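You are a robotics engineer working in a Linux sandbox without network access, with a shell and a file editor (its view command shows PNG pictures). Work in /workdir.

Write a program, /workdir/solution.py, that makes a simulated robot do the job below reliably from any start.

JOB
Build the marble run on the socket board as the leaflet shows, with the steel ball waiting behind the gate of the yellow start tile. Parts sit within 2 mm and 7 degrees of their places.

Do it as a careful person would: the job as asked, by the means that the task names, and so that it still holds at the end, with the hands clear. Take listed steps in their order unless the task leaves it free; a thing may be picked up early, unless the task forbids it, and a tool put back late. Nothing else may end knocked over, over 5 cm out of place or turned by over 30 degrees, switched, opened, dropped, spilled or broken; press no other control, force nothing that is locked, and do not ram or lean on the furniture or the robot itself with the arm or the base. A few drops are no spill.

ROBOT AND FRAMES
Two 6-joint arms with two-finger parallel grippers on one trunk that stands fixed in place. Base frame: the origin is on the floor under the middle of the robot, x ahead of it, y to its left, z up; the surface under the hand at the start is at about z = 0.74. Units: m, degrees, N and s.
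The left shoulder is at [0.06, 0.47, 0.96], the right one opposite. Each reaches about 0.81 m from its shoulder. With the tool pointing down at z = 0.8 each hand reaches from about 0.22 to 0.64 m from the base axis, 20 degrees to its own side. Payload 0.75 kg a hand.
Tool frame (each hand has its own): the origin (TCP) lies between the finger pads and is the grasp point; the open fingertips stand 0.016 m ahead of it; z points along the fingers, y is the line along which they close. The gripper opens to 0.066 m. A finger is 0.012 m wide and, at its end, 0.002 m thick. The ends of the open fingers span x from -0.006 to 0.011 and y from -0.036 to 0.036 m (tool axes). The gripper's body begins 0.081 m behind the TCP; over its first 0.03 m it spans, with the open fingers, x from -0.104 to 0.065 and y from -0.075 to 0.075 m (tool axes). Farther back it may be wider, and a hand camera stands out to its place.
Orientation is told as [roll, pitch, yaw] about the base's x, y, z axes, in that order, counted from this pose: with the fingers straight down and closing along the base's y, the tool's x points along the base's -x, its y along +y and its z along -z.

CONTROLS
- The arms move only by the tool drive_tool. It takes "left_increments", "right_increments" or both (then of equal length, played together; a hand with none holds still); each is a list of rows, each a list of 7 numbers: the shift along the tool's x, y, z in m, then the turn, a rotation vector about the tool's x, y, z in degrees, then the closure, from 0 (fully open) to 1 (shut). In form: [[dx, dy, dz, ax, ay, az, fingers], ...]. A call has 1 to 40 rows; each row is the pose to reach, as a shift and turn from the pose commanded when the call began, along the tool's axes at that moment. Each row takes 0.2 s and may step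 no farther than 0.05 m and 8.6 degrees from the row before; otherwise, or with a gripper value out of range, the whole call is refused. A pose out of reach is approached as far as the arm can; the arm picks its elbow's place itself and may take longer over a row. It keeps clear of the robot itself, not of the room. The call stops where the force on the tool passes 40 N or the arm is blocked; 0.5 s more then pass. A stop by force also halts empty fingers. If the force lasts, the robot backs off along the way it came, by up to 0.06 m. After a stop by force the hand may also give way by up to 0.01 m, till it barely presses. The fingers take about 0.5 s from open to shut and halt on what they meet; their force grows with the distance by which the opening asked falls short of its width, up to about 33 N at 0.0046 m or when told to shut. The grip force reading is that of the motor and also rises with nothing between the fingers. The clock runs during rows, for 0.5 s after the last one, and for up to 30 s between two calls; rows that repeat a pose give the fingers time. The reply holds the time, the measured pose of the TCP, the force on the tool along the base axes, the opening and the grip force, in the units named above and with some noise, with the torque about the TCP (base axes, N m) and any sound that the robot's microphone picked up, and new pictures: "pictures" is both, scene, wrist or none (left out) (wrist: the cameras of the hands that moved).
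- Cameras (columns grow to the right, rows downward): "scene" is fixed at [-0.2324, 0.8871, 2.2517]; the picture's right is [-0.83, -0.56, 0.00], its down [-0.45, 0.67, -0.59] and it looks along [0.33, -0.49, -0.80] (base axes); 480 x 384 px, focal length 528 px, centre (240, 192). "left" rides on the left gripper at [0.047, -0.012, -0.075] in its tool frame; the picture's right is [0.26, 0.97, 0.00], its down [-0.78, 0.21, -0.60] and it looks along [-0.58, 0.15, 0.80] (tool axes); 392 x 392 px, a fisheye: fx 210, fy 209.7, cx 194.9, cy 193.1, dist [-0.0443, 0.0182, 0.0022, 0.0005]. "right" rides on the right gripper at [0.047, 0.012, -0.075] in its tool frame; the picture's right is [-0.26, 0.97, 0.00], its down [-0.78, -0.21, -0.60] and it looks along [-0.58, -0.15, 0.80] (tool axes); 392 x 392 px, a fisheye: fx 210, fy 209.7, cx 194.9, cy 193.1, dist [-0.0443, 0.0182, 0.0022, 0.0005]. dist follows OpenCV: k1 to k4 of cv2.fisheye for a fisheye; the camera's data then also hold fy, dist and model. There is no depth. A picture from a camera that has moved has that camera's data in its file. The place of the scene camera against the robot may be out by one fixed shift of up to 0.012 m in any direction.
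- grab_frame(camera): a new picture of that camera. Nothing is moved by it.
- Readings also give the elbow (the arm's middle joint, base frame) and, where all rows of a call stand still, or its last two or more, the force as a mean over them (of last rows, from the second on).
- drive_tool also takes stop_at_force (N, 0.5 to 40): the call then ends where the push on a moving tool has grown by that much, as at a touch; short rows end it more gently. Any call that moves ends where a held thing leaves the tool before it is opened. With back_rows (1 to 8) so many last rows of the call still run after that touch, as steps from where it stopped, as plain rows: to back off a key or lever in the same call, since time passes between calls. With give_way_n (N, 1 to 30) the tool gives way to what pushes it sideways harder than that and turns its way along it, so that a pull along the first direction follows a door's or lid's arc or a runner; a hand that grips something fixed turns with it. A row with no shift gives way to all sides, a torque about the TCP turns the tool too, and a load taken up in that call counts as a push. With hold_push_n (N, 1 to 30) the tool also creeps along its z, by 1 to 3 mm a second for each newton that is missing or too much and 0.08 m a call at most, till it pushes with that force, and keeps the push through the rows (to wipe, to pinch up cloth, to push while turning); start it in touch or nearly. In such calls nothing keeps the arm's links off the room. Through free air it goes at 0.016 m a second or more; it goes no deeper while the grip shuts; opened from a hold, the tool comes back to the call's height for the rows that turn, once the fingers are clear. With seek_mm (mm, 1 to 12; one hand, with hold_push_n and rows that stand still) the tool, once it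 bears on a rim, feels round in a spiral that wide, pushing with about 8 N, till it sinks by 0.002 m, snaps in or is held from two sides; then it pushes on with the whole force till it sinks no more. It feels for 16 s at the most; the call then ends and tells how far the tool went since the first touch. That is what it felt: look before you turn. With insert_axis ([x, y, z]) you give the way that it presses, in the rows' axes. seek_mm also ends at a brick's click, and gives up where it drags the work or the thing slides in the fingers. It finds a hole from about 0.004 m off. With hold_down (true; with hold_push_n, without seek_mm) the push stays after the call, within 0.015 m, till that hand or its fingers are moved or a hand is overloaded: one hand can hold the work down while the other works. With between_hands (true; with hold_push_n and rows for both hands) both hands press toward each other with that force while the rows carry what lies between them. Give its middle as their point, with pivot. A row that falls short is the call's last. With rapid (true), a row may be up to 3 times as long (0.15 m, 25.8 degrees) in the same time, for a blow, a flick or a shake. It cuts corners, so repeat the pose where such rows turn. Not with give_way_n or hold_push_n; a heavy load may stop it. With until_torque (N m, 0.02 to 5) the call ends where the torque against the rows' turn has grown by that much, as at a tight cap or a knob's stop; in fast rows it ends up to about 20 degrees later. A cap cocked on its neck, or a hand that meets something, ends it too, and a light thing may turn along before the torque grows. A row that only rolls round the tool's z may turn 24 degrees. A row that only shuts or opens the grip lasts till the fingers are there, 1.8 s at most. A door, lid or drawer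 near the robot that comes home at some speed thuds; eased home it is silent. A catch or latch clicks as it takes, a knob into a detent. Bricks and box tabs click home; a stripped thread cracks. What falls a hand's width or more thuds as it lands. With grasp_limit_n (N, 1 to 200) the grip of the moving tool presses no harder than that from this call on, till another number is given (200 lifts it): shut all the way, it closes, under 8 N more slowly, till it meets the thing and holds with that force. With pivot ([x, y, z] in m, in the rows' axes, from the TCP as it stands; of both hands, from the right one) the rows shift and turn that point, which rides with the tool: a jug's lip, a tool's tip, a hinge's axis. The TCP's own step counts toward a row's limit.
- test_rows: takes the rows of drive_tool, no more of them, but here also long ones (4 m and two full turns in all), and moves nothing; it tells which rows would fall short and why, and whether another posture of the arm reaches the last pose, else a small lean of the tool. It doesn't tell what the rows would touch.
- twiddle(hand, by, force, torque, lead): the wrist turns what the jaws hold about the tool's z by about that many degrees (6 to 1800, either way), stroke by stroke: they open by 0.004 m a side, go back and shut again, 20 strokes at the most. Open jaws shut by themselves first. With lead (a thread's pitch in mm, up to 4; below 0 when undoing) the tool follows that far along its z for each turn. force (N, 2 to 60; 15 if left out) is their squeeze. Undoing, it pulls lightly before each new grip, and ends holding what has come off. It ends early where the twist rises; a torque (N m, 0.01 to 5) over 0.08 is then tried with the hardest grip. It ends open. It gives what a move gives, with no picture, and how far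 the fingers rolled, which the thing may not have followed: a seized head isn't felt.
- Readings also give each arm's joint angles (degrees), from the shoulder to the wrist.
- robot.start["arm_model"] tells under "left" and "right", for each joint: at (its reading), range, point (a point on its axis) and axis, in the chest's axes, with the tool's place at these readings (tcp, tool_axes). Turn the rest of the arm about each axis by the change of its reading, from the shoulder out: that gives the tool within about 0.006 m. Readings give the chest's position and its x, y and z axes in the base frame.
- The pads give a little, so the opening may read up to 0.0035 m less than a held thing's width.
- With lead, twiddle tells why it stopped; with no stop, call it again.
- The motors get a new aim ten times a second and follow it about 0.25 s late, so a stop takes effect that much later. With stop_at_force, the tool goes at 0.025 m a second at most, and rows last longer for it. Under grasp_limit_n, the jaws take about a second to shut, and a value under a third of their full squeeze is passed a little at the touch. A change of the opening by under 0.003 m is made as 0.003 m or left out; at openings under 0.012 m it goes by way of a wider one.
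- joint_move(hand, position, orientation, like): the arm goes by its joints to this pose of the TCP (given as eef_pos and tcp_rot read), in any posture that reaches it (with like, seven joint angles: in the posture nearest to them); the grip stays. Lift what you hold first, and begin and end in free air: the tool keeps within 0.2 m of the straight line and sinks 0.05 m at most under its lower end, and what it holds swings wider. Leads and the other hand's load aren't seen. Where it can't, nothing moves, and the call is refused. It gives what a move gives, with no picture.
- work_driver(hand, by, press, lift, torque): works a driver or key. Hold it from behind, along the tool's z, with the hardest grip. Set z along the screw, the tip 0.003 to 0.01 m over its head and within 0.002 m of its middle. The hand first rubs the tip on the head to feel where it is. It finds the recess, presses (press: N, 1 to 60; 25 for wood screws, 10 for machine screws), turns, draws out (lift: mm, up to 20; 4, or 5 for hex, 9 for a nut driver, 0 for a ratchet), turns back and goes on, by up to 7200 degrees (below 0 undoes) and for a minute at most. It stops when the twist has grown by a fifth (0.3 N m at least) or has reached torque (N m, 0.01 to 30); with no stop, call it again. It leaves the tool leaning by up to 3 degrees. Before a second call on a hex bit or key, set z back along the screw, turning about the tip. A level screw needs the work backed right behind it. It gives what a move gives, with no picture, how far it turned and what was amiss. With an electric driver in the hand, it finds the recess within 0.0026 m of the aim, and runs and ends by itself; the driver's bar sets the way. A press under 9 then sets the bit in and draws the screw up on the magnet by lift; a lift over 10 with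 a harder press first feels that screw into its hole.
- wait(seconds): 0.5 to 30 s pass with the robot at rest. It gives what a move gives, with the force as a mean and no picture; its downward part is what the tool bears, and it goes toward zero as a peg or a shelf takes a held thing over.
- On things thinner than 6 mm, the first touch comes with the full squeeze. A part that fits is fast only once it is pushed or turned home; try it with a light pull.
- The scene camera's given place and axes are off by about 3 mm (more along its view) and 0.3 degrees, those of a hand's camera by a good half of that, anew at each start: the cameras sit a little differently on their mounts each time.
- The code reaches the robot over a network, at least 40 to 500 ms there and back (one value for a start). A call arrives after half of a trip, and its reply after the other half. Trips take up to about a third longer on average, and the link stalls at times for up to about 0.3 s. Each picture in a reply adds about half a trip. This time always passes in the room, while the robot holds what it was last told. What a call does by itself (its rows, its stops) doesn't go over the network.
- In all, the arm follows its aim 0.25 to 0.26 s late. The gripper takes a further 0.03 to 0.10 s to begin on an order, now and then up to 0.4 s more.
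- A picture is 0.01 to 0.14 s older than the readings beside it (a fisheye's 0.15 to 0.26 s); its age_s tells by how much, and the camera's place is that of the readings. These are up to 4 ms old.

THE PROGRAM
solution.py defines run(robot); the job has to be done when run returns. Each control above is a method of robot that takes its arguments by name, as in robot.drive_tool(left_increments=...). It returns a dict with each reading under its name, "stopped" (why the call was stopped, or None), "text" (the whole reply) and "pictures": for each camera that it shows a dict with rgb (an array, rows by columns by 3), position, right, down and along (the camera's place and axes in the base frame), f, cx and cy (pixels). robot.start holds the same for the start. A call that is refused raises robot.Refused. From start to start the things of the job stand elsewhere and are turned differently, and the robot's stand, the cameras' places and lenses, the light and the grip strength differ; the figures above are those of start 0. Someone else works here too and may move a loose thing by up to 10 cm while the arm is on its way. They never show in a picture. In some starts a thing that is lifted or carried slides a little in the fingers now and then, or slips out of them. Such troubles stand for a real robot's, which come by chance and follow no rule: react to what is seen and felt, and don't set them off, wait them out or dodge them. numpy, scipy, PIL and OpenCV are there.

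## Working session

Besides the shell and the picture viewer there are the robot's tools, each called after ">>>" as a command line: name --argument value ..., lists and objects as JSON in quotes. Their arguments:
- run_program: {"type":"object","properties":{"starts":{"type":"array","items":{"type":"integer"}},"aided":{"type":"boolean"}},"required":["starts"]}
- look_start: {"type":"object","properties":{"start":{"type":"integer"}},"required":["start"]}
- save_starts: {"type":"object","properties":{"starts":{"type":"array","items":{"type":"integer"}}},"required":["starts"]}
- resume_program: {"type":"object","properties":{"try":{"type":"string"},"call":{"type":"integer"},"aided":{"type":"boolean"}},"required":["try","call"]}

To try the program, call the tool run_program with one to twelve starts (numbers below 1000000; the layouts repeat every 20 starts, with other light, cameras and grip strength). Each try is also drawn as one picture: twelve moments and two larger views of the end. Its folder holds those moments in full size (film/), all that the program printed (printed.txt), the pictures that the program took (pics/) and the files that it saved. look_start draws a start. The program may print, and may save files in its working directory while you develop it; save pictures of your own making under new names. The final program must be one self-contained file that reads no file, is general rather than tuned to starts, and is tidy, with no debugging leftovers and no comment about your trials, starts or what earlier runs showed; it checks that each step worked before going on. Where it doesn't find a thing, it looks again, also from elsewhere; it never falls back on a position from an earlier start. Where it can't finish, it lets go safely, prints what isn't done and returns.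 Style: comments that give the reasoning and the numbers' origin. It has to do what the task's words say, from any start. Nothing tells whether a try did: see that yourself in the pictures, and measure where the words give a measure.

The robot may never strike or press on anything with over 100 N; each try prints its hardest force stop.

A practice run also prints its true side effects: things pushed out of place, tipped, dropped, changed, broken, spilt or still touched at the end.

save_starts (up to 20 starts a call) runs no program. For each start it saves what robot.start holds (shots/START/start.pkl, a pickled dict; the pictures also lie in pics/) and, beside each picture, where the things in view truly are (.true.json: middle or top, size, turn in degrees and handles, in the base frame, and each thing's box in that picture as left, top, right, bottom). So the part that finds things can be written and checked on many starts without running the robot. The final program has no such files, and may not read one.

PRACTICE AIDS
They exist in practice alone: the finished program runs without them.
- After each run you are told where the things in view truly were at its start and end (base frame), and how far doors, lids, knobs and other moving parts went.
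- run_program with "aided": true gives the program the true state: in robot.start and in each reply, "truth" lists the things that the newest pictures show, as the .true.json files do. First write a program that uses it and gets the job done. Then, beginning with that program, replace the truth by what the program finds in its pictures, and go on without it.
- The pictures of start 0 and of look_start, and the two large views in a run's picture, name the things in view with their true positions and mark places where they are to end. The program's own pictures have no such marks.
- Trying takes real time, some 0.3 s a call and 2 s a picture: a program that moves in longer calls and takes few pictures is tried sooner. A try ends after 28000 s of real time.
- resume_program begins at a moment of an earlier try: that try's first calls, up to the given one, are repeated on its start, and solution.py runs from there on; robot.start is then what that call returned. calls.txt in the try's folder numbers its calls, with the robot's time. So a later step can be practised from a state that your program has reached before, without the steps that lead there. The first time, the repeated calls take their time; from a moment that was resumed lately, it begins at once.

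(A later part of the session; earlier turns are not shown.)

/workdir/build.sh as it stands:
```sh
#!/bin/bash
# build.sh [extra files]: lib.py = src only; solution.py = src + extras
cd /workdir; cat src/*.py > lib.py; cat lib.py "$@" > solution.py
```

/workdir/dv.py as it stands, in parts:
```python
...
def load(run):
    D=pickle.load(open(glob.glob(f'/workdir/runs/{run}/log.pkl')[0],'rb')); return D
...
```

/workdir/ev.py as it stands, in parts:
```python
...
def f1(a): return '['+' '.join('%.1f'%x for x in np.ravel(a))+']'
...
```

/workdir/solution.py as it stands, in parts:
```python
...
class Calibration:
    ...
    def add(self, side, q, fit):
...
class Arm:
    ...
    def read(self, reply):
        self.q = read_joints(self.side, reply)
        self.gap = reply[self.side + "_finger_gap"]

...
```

```bash
cd /workdir && sed -n 251,500p src/70_job.py
```

```text
    def put_down(self, leg):
        """Leave the part at a place in between; there a millimetre more or less doesn't matter."""
        part, arm = leg.part, leg.arm
        self.travel(arm, shift(z=HOVER) @ leg.goal @ inv(part.held))
        self.sight_load(arm, arm.look())
        arm.move(shift(z=2.5 * MM) @ leg.goal @ inv(part.held), speed=0.04)
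        arm.lower((arm.tool @ part.held - leg.goal)[2, 3] - 0.5 * MM)
        part.pose = level(*(arm.tool @ part.held)[:2, 3], leg.goal[2, 3], yaw_of(arm.tool @ part.held))
        self.let_go(arm)

    def insert(self, leg, step):
        """Line the part up over its seat and let it drop in.

        Pushed down in the fingers, a part goes in only if it is right to half a millimetre, and
        may shove the loose board; let go just over its seat, it finds its way from 2 mm off.
        """
        part, arm, kind, site = leg.part, leg.arm, leg.part.kind, self.site
        way = inv(site.board @ step.seat()) @ leg.goal
        above = kind.guided + kind.width / 2 * np.sin(lean_of(way)) - kind.drop + 3.5 * MM
        step.tried, step.filled = True, False
        self.travel(arm, shift(z=HOVER) @ leg.goal @ inv(part.held))
        for attempt in range(9):
            shot = arm.look()
            self.sight_load(arm, shot)
            goal = shift(z=kind.drop) @ site.track_seat(shot.behind(kind.solids(part.pose)), step) @ way
            miss = to_step(inv(goal) @ part.pose)
            high = (part.pose - goal)[2, 3]
            if high < kind.within[2] and norm(np.delete(miss / kind.within, 2)) < 2 + 0.3 * attempt:
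                self.let_go(arm)
                step.filled = True
                return
            if high > 10 * MM or norm(miss[:2]) > 4 * MM or norm(miss[3:]) > 6 * DEG:
                if high < above:
                    arm.lower(high - above)
                arm.move(shift(z=above) @ goal @ inv(part.held), speed=0.05)
            arm.line_up(part.held, goal, kind.within, above)
            arm.lower((arm.tool @ part.held - goal)[2, 3])
        raise Trouble(f"the {kind.name} does not line up with its seat")

    def let_go(self, arm):
        arm.set_gap(self.load.kind.opening)
        self.load = None
        arm.move(drawn_back(arm.tool, HOVER), speed=0.05)

    def check(self, arm, step):
        """Look at a step's seat, and count the step as built if its part sits there; returns the part's fit, if it is seen."""
        site, kind = self.site, step.kind
        shot = arm.look()
        step.pose = None
        seat = site.track_seat(shot.behind(kind.solids(site.board @ step.seat())), step)
        fit = locate(shot.behind(site.solids()), kind, seat, kind.play, slack(4, 4, 10, 60 if isinstance(kind, Disc) else 4))
        seat = kind.turned_like(seat, fit.pose)
        miss = to_step(inv(seat) @ fit.pose)
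        # At an empty seat about 40 % of the edges match by chance, and more where the fit is free to roam.
        if fit.holds(0.6) and kind.sits(miss):
            step.pose = inv(site.board) @ seat @ level(miss[0], miss[1], 0, miss[5])
        elif not fit.holds(kind.likely + 0.07, 0.45 * kind.edge_count):
            return None
        elif miss[2] < -6 * MM and isinstance(kind, Disc):   # the riser under it
            return None
        return fit

    def carry(self, step):
        """Take a part to a step's seat, or on its way there."""
        leg = self.approach(self.find(step), step)
        self.pick(leg)
        if not leg.final:
            self.put_down(leg)
            return
        self.insert(leg, step)
        self.site.loose.remove(leg.part)
        self.check(leg.arm, step)
        if step.pose is None:
            self.examine(step, [leg.arm.tool])
        if step.pose is not None and isinstance(step.kind, Tile) and step.stray() > MOST_STRAY:
            self.straighten(step)

    # Putting things right

    def examine(self, step, views=()):
        """Check a step from close by, and from up to three sides before giving it up."""
        views, askew = list(views), []
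        while len(views) < 3:
            fit = self.check(self.close_in(step.kind, self.site.board @ step.seat(), views), step)
            if step.pose is not None:
                return
            askew += [fit] if fit else []
        if isinstance(step.kind, Rail) and step.filled:
            print(f"{step.name}: it is not down in its pockets")
            step.filled = False
            for tile in step.rests_on:
                self.straighten(tile)
            # One that lies flat shows clearly, and can be picked up again.
            if not any(fit.holds(0.8) for fit in askew):
                self.coax(step)
            self.examine(step)
            step.filled = step.pose is not None
        elif askew:
            print(f"{step.name}: it lies askew")
            self.site.loose.append(Part(step.kind, max(askew, key=lambda fit: 2 * fit.matched - fit.shown).pose))

    def coax(self, step):
        """Shut the fingers loosely about a rail's seat, to push a rod that has stayed on top of a tile into the pocket.

        The rail then lies rolled by 40 degrees and 3 mm high, and a firm grip would flip it over.
        """
        site, kind, choice = self.site, step.kind, self.planner.grip_in_place(step)
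        if choice is None:
            return
        (arm, grip), seat = choice, site.board @ step.seat()
        arm.closure = 1 - (kind.opening + 10 * MM) / FULL_GAP
        self.travel(arm, shift(z=HOVER) @ seat @ grip)
        seat = site.track_seat(arm.look().behind(kind.solids(seat)), step)
        self.straddle(arm, kind, shift(z=3 * MM) @ seat @ grip)
        # Fingers that touch and ease off again are reported as having lost their load.
        with contextlib.suppress(Trouble):
            arm.set_gap(kind.width)
        arm.set_gap(kind.opening)
        arm.move(drawn_back(arm.tool, HOVER), speed=0.05)

    def straighten(self, step):
        """Look at a tile and set it right if need be: each socket of its tower has 0.5 mm and 4 degrees of play."""
        site, kind, choice = self.site, step.kind, self.planner.grip_in_place(step)
        if choice is None:
            print(f"{step.name}: no hand gets at it to set it right")
            return
        arm, grip = choice
        arm.closure = 1 - kind.opening / FULL_GAP
        for attempt in range(4):
            self.travel(arm, shift(z=HOVER) @ site.board @ step.pose @ grip)
            shot = arm.look()
            site.track_board(shot, step.pose[:3, 3], but=step)
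            seen = site.track_tile(shot, step, slack(1, 0.3, 0.3, 5), slack(3, 3, 8, 10))
            if not seen or step.stray() < MOST_STRAY + 0.07 * attempt:
                return
            if attempt < 3:
                # One whose peg is on the socket's rim is lined up over the socket and drops in.
                out = (step.pose - step.nominal)[2, 3] > PEG / 2
                tile, goal = site.board @ step.pose, site.board @ shift(z=PEG * out) @ step.nominal
                self.straddle(arm, kind, tile @ grip)
                held = inv(arm.tool) @ tile
                held[1, 3] = 0   # the fingers centre it as they shut
                arm.set_gap(0)
                arm.move(goal @ inv(held), speed=0.02)
                arm.line_up(held, goal, slack(0.35, 1, 1.5, 1.2), 0, tries=5)
                arm.set_gap(kind.opening)
                arm.move(shift(z=HOVER) @ arm.tool, speed=0.05)
                step.pose = step.nominal
        print(f"{step.name}: it stays off its place by {step.stray():.0%} of what is allowed")

    def inspect(self):
        """Check each part that has none on it, from the top down, and the seat that a part was last brought to."""
        for step in reversed(self.site.steps):
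            if step.tried and all(under.pose is not None for under in step.rests_on) and not self.site.is_covered(step):
                self.examine(step)

    def free_hands(self):
        """Put what is still held back where it was taken, open the fingers and get clear."""
        for arm in self.busy:
            if self.load and self.load.kind.fills(arm.gap):
                try:
                    arm.move(shift(z=HOVER / 2) @ arm.tool, speed=0.05)
                    self.travel(arm, shift(z=HOVER) @ self.load.taken_at)
                    arm.move(shift(z=2 * MM) @ self.load.taken_at, speed=0.03)
                except Trouble as trouble:
                    print(f"Putting the {self.load.kind.name} back: {trouble}")
            if self.load:
                self.load.pose, self.load = self.load.taken_at @ self.load.held, None
            arm.set_gap(min(FULL_GAP, arm.gap + 10 * MM))
            self.rise(arm)

    def recover(self):
        """Whatever went wrong, anything may have moved: find the board, check the run, and forget the loose parts."""
        site = self.site
        self.free_hands()
        site.lost, site.loose = site.lost + site.loose, []
        board = self.find_board(self.busy[0], [(step.kind, step.pose) for step in site.built()]).pose
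        site.board = level(*board[:2, 3], self.calibration.board[2, 3], yaw_of(board))
        site.track_board(self.busy[0].shot())
        self.inspect()

    # The whole job

    def prepare(self):
        self.calibration.reset()
        for arm in self.arms:
            self.calibrate(arm)
        self.site = Site(self.calibration.board)
        self.planner = Planner(self.site, self.arms)

    def build(self):
        troubles, troubled = Counter(), False
        for _ in range(MOST_CARRIES):
            try:
                if self.site is None:
                    self.prepare()
                elif troubled:
                    self.recover()
                troubled = False
                if self.site.next_step():
                    self.carry(self.site.next_step())
                if not self.site.next_step():
                    for step in self.site.built():
                        if isinstance(step.kind, Tile):
                            self.straighten(step)
                    self.inspect()
                if not self.site.next_step():
                    return
            except Trouble as trouble:
                print(f"Trouble: {trouble}")
                troubled = True
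                step = self.site and self.site.next_step()
                troubles[str(trouble), step] += 1
                if troubles[str(trouble), step] == trouble.repeats:
                    if step is None:
                        return
                    step.given_up = True

    def finish(self):
        """Leave the hands empty and clear of the table, and tell what is missing."""
        try:
            self.free_hands()
            for arm in list(self.busy):
                self.park(arm)
        except Trouble as trouble:
            print(f"The hands may not be clear: {trouble}")
        if self.site is None:
            print("Not done: nothing is built")
        elif unbuilt := [step.name for step in self.site.steps if step.pose is None]:
            print("Not done: " + "; ".join(unbuilt))


def run(robot):
    builder = Builder(robot)
    try:
        builder.build()
    finally:
        builder.finish()
```

```bash
cd /workdir && export OMP_NUM_THREADS=1 OPENBLAS_NUM_THREADS=1 && cat t63.py && timeout 300 python3 t63.py 044_start242:108:3; cat runs/044_start242/printed.txt | head -40; ls runs/044_start242 | head -30
```

```text
from ev import *
ims=[]
for spec in sys.argv[1:]:
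    run,k,t=spec.split(':'); k=int(k); D=load(run); name='bend tile of tower '+t
    s=mk(D['shots'][k]); e=[e for e in D['ev'] if e['what'] in('track_board','state') and e['shot']<=k][-1]
    n=[n for n in e['built'] if name in n][0]; P=e['board']@e['built'][n]; kind=BEND
    E=kind.edges(eye_of(s,P)); S=4; crop=56
    im=draw(s,[(carry(P,E.points),(0,255,0))],S); c=s.pixels(P[:3,3][None])[0]
    x,y=(np.clip(c,crop,392-crop)*S).astype(int); im=np.ascontiguousarray(im[y-crop*S:y+crop*S,x-crop*S:x+crop*S])
    cv2.putText(im,run[-3:]+' #%d'%k,(5,20),0,0.7,(255,0,0),2); ims.append(im)
    lu=[e for e in D['ev'] if e['what']=='line_up' and e['shot']<k][-1]; print(spec,f1(lu['miss']))
mont(ims,4,'v/a.png')
044_start242:108:3 [-1.5 -0.2 3.9 -0.2 0.2 0.1]
Trouble: the teal riser is no longer where it was seen
the rail from tower 3 to 4: it is not down in its pockets
the rail from tower 3 to 4: it lies askew
clock 916 calls 556 shots 150
calls.txt
film
film.png
log.pkl
pics
printed.txt
solution.py
```

View /workdir/v/a.png

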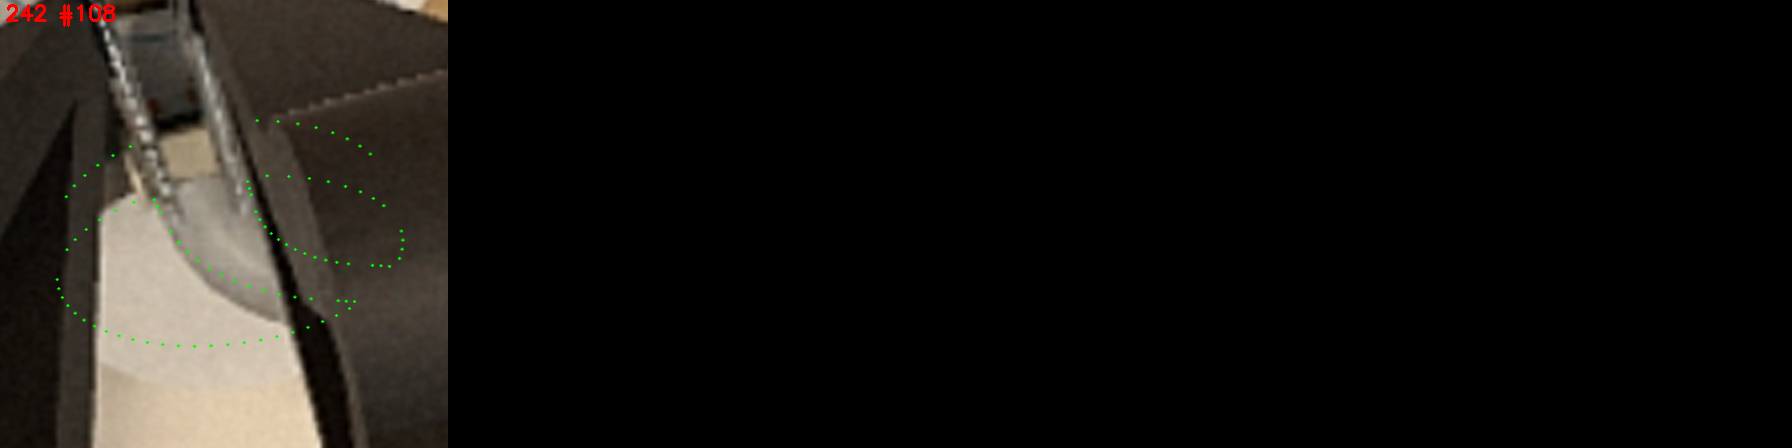

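```bash
cd /workdir && export OMP_NUM_THREADS=1 OPENBLAS_NUM_THREADS=1 && cat ev.py | head -60; cat dev.py | head -120
```

```text
from dv import *
KN={k.name:k for k in (RISER,BEND,CATCH,START,SHORT_RAIL,LONG_RAIL,BALL)}
def f1(a): return '['+' '.join('%.1f'%x for x in np.ravel(a))+']'
def gdesc(e):
    g=e['pose']@e['grip']; z=g[:3,2]; return '%s%.0f'%(e['side'][0].upper(),np.degrees(np.arccos(-z[2])))
def lines(D,pat='',scan=False):
    cur=None;out=[]
    for e in D['ev']:
        if pat and not any(p in e['step'] for p in pat.split('|')): continue
        if e['step']!=cur: cur=e['step']; out.append('\n== '+cur+' t=%.0f:'%e['clock'])
        w=e['what']
        if w=='locate':
            if e['phase']=='scan' and not scan: continue
            out.append('#%d %s %d/%d %s;'%(e['shot'],e['phase'][:4],e['fit'][2],e['fit'][3],f1(st(inv(e['guess'])@e['fit'][0]))))
        elif w=='approach': out.append('\n  LEG %s %s c%.1f n=%d;'%(gdesc(e),'final' if e['final'] else 'relay',e['cost'],e['n']))
        elif w=='pick': out.append('gap %.1f held%s\n  '%(e['gap']*1e3,f1(st(e['grip']@e['held']))))
        elif w=='track_board': out.append('B %d/%d;'%e['fit'][2:])
        elif w=='line_up': out.append('LU%d%s;'%(e['n']-e['n0'],'' if e['ok'] else '!'))
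        elif w=='check': out.append('CHECK %s %s'%(e['ok'],f1(e['miss'])))
        elif w=='trouble': out.append('TROUBLE(n=%d) %s;'%(e['n'],e['text']))
    return ' '.join(out)
def brief(D):
    S={}
    for e in D['ev']:
        s=S.setdefault(e['step'],[]); w=e['what']
        if w=='approach': s.append(gdesc(e))
        elif w=='locate' and e['phase']=='insert' or w=='track_seat' and 'ball' in e['step'] and e['phase']=='track_seat' and 0: s.append('.')
        elif w=='track_tile' and e['phase']=='straighten': s.append('%+.1f%s%s'%(e['twist'],f1(e['off']) if 'off' in e else '','' if e['ok'] else '?'))
        elif w=='check': s.append('' if e['ok'] else 'X'+f1(e['miss']))
        elif w=='trouble': s.append('T')
    return ' '.join(k.replace('riser ','r').replace(' of tower ','/').replace('the ','').replace('rail from tower ','rail').replace(' to ','').replace(' tile','').replace('white ','').replace('orange ','').replace('yellow ','').replace(' behind gate','')+':'+''.join(v) for k,v in S.items() if k)
def show(D,k,S=2,crop=None,gamma=1,over=True):
    s=mk(D['shots'][k]); items=[]; c=None
    for e in D['ev']:
        if e['shot']==k and e['what']=='locate' and e['phase']!='scan':
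            kind=KN[e['kind']]; P=e['fit'][0]; E=kind.edges(eye_of(s,P)); pts=carry(P,E.points); c=s.pixels(P[:3,3][None])[0]
            items.append((pts[s.behind(e['blocks']).shows(pts)],(0,255,0)))
    im=draw(s,items if over else [],S,gamma=gamma)
    if crop:
        c=np.array([196,150]) if c is None else c; x,y=(np.clip(c,crop,392-crop)*S).astype(int); im=im[y-crop*S:y+crop*S,x-crop*S:x+crop*S]
    return np.ascontiguousarray(im)
if __name__=='__main__':
    if len(sys.argv)==2:
        for r in sorted(glob.glob(f'runs/{sys.argv[1]}*')): print(r[5:],brief(load(r[5:])))
    else: print(lines(load(sys.argv[1]),sys.argv[2]))


# ---- development harness
import pickle, time, traceback, base64, zlib
LOG=[]; SHOTS=[]; TAG=['','']; EV=[]; ROB=[None]; RESUME=[None]; ONLY=['']; LOOPS=[0]; FIRST=[None]
class Done(Exception): pass
ARMED=[]; DROP={}
np.set_printoptions(precision=1,suppress=True,linewidth=200)
def st(M): s=to_step(M); return np.r_[s[:3]/MM,s[3:]/DEG]
class Logged:
    def __init__(s,r): s.r=r; s.start=r.start; s.Refused=r.Refused; s.clock=0; s.n=0
    def __getattr__(s,name):
        def f(**k):
            cut=False
            if name=='drive_tool' and ARMED:
                (key,rows),=k.items(); share,closure=ARMED.pop(); i=int(share*(len(rows)-1)); cut=True
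                k={key:[r[:6]+[closure if j>=i else r[6]] for j,r in enumerate((rows+rows[-1:]*3)[:i+3][:40])]}
            o=getattr(s.r,name)(**k); s.n+=1
            if cut: o['stopped']='test drop at %s'%o[key[:-11]+'_eef_pos']
            s.n+=0; s.clock=o.get('clock',s.clock)
            LOG.append((s.n,name,tuple(TAG),k,{a:b for a,b in o.items() if a not in('pictures',) and (a!='text' or o.get('stopped'))}))
            return o
        return f
def ev(what,**k): EV.append(dict(what=what,n=ROB[0].n,clock=ROB[0].clock,step=TAG[0],phase=TAG[1],shot=len(SHOTS)-1,**k))
_look=Arm.look
def look(self):
    shot=_look(self); p=self.picture
    SHOTS.append(dict(n=self.robot.n,tag=tuple(TAG),side=self.side,q=self.q.copy(),gap=self.gap,tool=self.tool,mount=self.mount,
        pic={k:v for k,v in p.items() if k!='rgb'},png=cv2.imencode('.png',np.asarray(p['rgb']))[1].tobytes()))
    return shot
Arm.look=look
_locate=locate
def locate(shot,kind,guess,*a,**k):
    f=_locate(shot,kind,guess,*a,**k); ev('locate',kind=kind.name,guess=guess,args=a,kw=k,fit=tuple(f),blocks=[tuple(b) for b in shot.blocks]); return f
def _wrap(cls,name,phase=False,rec=None):
    g=getattr(cls,name)
    def f(*a,**k):
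        step0,old=TAG
        if phase: TAG[1]=name
        if name=='carry' and ONLY[0] and not any(p in a[1].name for p in ONLY[0].split('|')): raise Done()
        if name=='carry': TAG[0]=a[1].name; ev('state',**_full(a[0]))
        if name=='straighten': TAG[0]='str'+a[1].name[-1]; ev('state',**_full(a[0]))
        if name=='inspect' and TAG[0][:3]=='str': TAG[0]='final'
        if name=='recover': TAG[0]='recover%d'%ROB[0].n
        n0=ROB[0].n
        try:
            r=g(*a,**k)
            if rec: ev(name,n0=n0,**rec(r,*a,**k))
            return r
        except Trouble as t:
            if not hasattr(t,'seen'): t.seen=1; ev('trouble',text=str(t))
            raise
        finally:
            TAG[1]=old
            if name=='straighten' and step0[:3]!='str' and old=='examine': TAG[0]=step0
    setattr(cls,name,f)
def _state(s): return dict(board=s.board.copy(),built={x.name:x.pose for x in s.built()},loose=[(p.kind.name,p.pose.copy()) for p in s.loose])
def _full(b): return dict(_state(b.site),faults={s:l.faults for s,l in b.calibration.linkage.items()},place=b.calibration.place,
    mounts={a.side:a.mount for a in b.arms},closure={a.side:a.closure for a in b.arms},busy=[a.side for a in b.busy],tries={x.name:x.tried for x in b.site.steps})
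_wrap(Builder,'carry')
_carry=Builder.carry
def carry_again(b,step):
    _carry(b,step)
    if step.pose is not None and LOOPS[0]>0:
        LOOPS[0]-=1; b.site.loose.append(Part(step.kind,b.site.board@step.pose)); step.pose=None
Builder.carry=carry_again
_travel=Builder.travel
def travel(b,arm,goal):
    todo=[v for k,v in DROP.items() if k in TAG[0] and v]
    if b.load and todo and TAG[1] in('insert','put_down'):
        share=todo[0].pop(0)
        if share is not None: ARMED.append((share,max(0,1-(b.load.kind.width+12*MM)/FULL_GAP)))
    _travel(b,arm,goal)
Builder.travel=travel
SPOIL=[]
_let_go=Builder.let_go
def let_go(b,arm):
    if TAG[1]=='insert' and SPOIL:
        d=SPOIL.pop(0); P=arm.tool@b.load.held; g=shift(z=1.5*MM)@P@shift(0,d[0]*MM)@turn('z',d[1]*DEG)
        arm.move(shift(z=3*MM)@arm.tool,speed=0.03); arm.move(shift(z=2*MM)@g@inv(b.load.held),speed=0.03); arm.line_up(b.load.held,g,b.load.kind.within*(3,1,1,1,1,1),2*MM)
        arm.lower((arm.tool@b.load.held-g)[2,3]); print('spoiled',d,st(inv(P)@arm.tool@b.load.held))
    _let_go(b,arm)
Builder.let_go=let_go
for _n in ('calibrate','put_down','recover','insert','examine','free_hands','find_board','inspect','straighten','coax'): _wrap(Builder,_n,True)
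_wrap(Builder,'find',True)
_wrap(Site,'scan',True,lambda r,s,shot,kinds,**k:_state(s))
_wrap(Site,'track_seat',True,lambda r,s,shot,step:dict(seat=r))
_wrap(Site,'track_tile',False,lambda r,s,shot,step,*a:dict(ok=r,name=step.name,twist=yaw_of(inv(step.nominal)@step.pose)/DEG,off=(inv(step.nominal)@step.pose)[:2,3]/MM))
_wrap(Builder,'approach',True,lambda r,*a:dict(cost=r.cost,side=r.arm.side,grip=r.grip,goal=r.goal,final=r.final,pose=r.part.pose))
_wrap(Builder,'pick',True,lambda r,b,leg:dict(held=leg.part.held,grip=leg.grip,gap=leg.arm.gap))
_wrap(Builder,'range_ball',False,lambda r,b,arm,shot,ball:dict(pose=ball.pose))
def _miss(r,b,arm,step):
    if r is None: return dict(ok=False,miss=np.full(6,np.nan),name=step.name)
    r=r.pose
    return dict(ok=step.pose is not None,name=step.name,miss=st(inv(step.kind.turned_like(b.site.board@step.seat(),r))@r))
_wrap(Builder,'check',True,_miss)
_wrap(Site,'track_board',rec=lambda r,s,shot,near=None,**k:dict(fit=tuple(r),near=near,**_state(s)))
_wrap(Arm,'line_up',rec=lambda r,arm,held,goal,*a,**k:dict(ok=r,miss=st(inv(goal)@arm.tool@held)))
_wrap(Arm,'lower',rec=lambda r,arm,d,**k:dict(depth=d,tool=arm.tool))
_wrap(Arm,'set_gap',rec=lambda r,arm,g:dict(asked=g,gap=arm.gap,tool=arm.tool))
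_wrap(Builder,'finish',rec=lambda r,b:_state(b.site) if b.site else {})
_prepare=Builder.prepare
def prepare(b):
    if RESUME[0] is None: return _prepare(b)
    R=pickle.loads(zlib.decompress(base64.b64decode(RESUME[0]))); kinds={k.name:k for k in KINDS}; N=np.array
    b.calibration.linkage={s:Linkage(s,N(f)) for s,f in R['faults'].items()}; b.calibration.place=N(R['place'])
    b.site=Site(b.calibration.board); b.site.board=N(R['board']); b.planner=Planner(b.site,b.arms)
    for x in b.site.steps:
        if x.name in R['built']: x.pose=N(R['built'][x.name])
        x.tried=bool(R['tries'].get(x.name,int(x.name in R['built']))); x.filled=x.name in R['built']
    b.site.loose=[Part(kinds[n],N(p)) for n,p in R['loose']]; b.busy=[a for a in b.arms if a.side in R['busy']]
    ROB[0].n=R['n']
    for a in b.arms: a.mount=N(R['mounts'][a.side]); a.closure=R['closure'][a.side]; a.swing(a.q)
    if FIRST[0]: FIRST[0](b)
Builder.prepare=prepare
_run=run
def run(robot):
    ROB[0]=Logged(robot)
    try: _run(ROB[0])
    except Done: pass
```

```bash
cd /workdir && export OMP_NUM_THREADS=1 OPENBLAS_NUM_THREADS=1 && python3 ev.py 044_start242 'rail from tower 3' | cut -c1-2500; python3 - <<'E'
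from ev import *
D=load('044_start242')
for e in D['ev']:
    if 'rail from tower 3' in e['step'] and e['what'] in('line_up','lower') and e['shot']<112:
        print(e['shot'],e['what'],f1(e['miss']) if 'miss' in e else 'depth %.1f z %.1f'%(e['depth']*1e3,e['tool'][2,3]*1e3))
E
```

```text
== the rail from tower 3 to 4 t=588: #105 appr 67/76 [1.2 -0.0 -0.3 -0.4 0.5 0.1]; 
  LEG R8 final c0.5 n=381; LU1; #106 pick 51/62 [-0.5 0.2 -1.2 -1.2 1.6 0.2]; gap 12.0 held[-0.8 0.2 -0.5 -1.3 1.6 0.2]
   #107 inse 50/61 [1.3 -0.3 2.6 0.7 -2.0 -0.2]; B 167/171; #107 trac 12/12 [0.1 -0.0 0.1 0.0 -0.0 -0.0]; #107 trac 61/63 [-0.1 0.0 -0.1 -0.0 -0.0 -0.1]; LU2; #108 inse 45/61 [-0.3 -0.3 -0.4 0.5 -0.3 -0.0]; B 146/165; #108 trac 7/22 [0.0 -0.1 0.0 0.0 0.0 0.2]; #108 trac 55/58 [-0.1 0.0 -0.1 -0.0 -0.0 0.1]; B 231/237; #109 trac 65/65 [0.1 -0.1 0.1 -0.0 -0.0 0.1]; #109 trac 59/59 [-0.0 0.0 -0.1 -0.0 0.0 -0.0]; #109 chec 59/66 [-1.8 -0.1 0.7 1.1 2.1 0.5]; CHECK False [-1.8 -0.1 0.7 1.1 2.1 0.5] B 290/307; #110 trac 92/96 [0.1 0.1 0.1 0.0 0.0 0.1]; #110 trac 53/58 [-0.0 -0.0 -0.1 -0.0 -0.0 0.0]; #110 chec 52/59 [-2.0 -0.1 0.3 1.9 1.2 0.3]; CHECK False [-2.0 -0.1 0.3 1.9 1.2 0.3] B 318/323; #111 trac 81/83 [0.2 -0.0 0.1 -0.0 -0.0 -0.1]; #111 trac 79/81 [-0.0 0.0 -0.1 -0.0 0.0 0.3]; #111 chec 58/64 [-2.2 -0.2 0.6 1.5 0.2 0.5]; CHECK False [-2.2 -0.2 0.6 1.5 0.2 0.5] B 254/258; #114 trac 90/92 [0.1 -0.1 0.1 0.0 -0.0 -0.1]; #114 trac 62/62 [0.0 -0.0 -0.1 -0.0 0.0 -0.1]; #114 chec 59/67 [-1.9 -0.2 0.6 -0.1 2.4 0.5]; CHECK False [-1.9 -0.2 0.6 -0.1 2.4 0.5] B 293/304; #115 trac 88/95 [0.0 0.0 0.0 0.0 -0.0 0.1]; #115 trac 57/58 [0.0 0.0 -0.1 -0.0 -0.0 0.0]; #115 chec 51/59 [-2.1 -0.1 0.3 0.6 1.8 0.4]; CHECK False [-2.1 -0.1 0.3 0.6 1.8 0.4] B 326/329; #116 trac 85/85 [-0.0 0.1 0.1 -0.0 -0.1 0.1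]; #116 trac 79/81 [0.0 0.1 -0.0 -0.0 0.0 0.3]; #116 chec 58/66 [-2.1 -0.2 1.0 1.5 0.7 0.4]; CHECK False [-2.1 -0.2 1.0 1.5 0.7 0.4] #117 appr 67/68 [0.4 0.1 0.1 0.1 0.1 0.1]; 
  LEG R19 final c0.5 n=413; #118 pick 44/63 [0.2 -0.1 -0.2 0.7 -0.2 -0.6]; gap 12.0 held[-0.3 -0.1 0.7 0.7 0.1 -0.6]
   #119 inse 42/62 [-0.0 -0.1 0.3 0.4 0.1 -0.4]; B 125/126; #119 trac 12/12 [0.4 0.1 0.0 0.0 -0.0 -4.7]; #119 trac 61/63 [-0.3 0.0 -0.0 -0.0 0.0 -1.2]; LU2; #120 inse 54/62 [0.1 -0.1 -0.1 0.8 -0.1 -0.3]; B 147/168; #120 trac 24/26 [0.0 -0.3 0.1 0.0 -0.0 1.6]; #120 trac 57/59 [-0.0 0.0 -0.1 -0.0 -0.0 -0.6]; B 226/239; #121 trac 67/67 [0.1 -0.3 0.1 0.0 -0.0 0.9]; #121 trac 60/60 [-0.0 0.0 -0.1 -0.0 -0.0 -0.3]; #121 chec 61/68 [-0.2 0.1 0.4 0.3 0.6 0.2]; CHECK True [-0.2 0.1 0.4 0.3 0.6 0.2]
105 line_up [0.5 -0.3 0.0 0.5 0.0 0.3]
107 line_up [-1.5 -0.2 3.9 -0.2 0.2 0.1]
107 lower depth 4.1 z 783.1
```

```bash
cd /workdir && ./build.sh && python3 -c "import solution; print('ok')" && wc solution.py && awk 'length>130{print FILENAME": "FNR": "length}' solution.py; grep -n -i -E "open\(|pickle|trial|start [0-9]|earlier run|debug|todo|truth|imwrite" solution.py; python3 - <<'E'
import ast,re
src=open('/workdir/solution.py').read()
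t=ast.parse(src)
names=set()
for n in ast.walk(t):
    if isinstance(n,(ast.FunctionDef,ast.ClassDef)): names.add(n.name)
    if isinstance(n,ast.Name) and isinstance(n.ctx,ast.Store): names.add(n.id)
    if isinstance(n,ast.Attribute) and isinstance(n.ctx,ast.Store): names.add(n.attr)
    if isinstance(n,ast.arg): names.add(n.arg)
    if isinstance(n,(ast.Import,ast.ImportFrom)):
        for a in n.names: names.add(a.asname or a.name)
print([x for x in names if len(re.findall(r'\b'+re.escape(x)+r'\b',src))<2])
E
cp solution.py old/final_045.py
```

```text
ok
  2096  13933 103264 solution.py
['__add__', '__getitem__']
```

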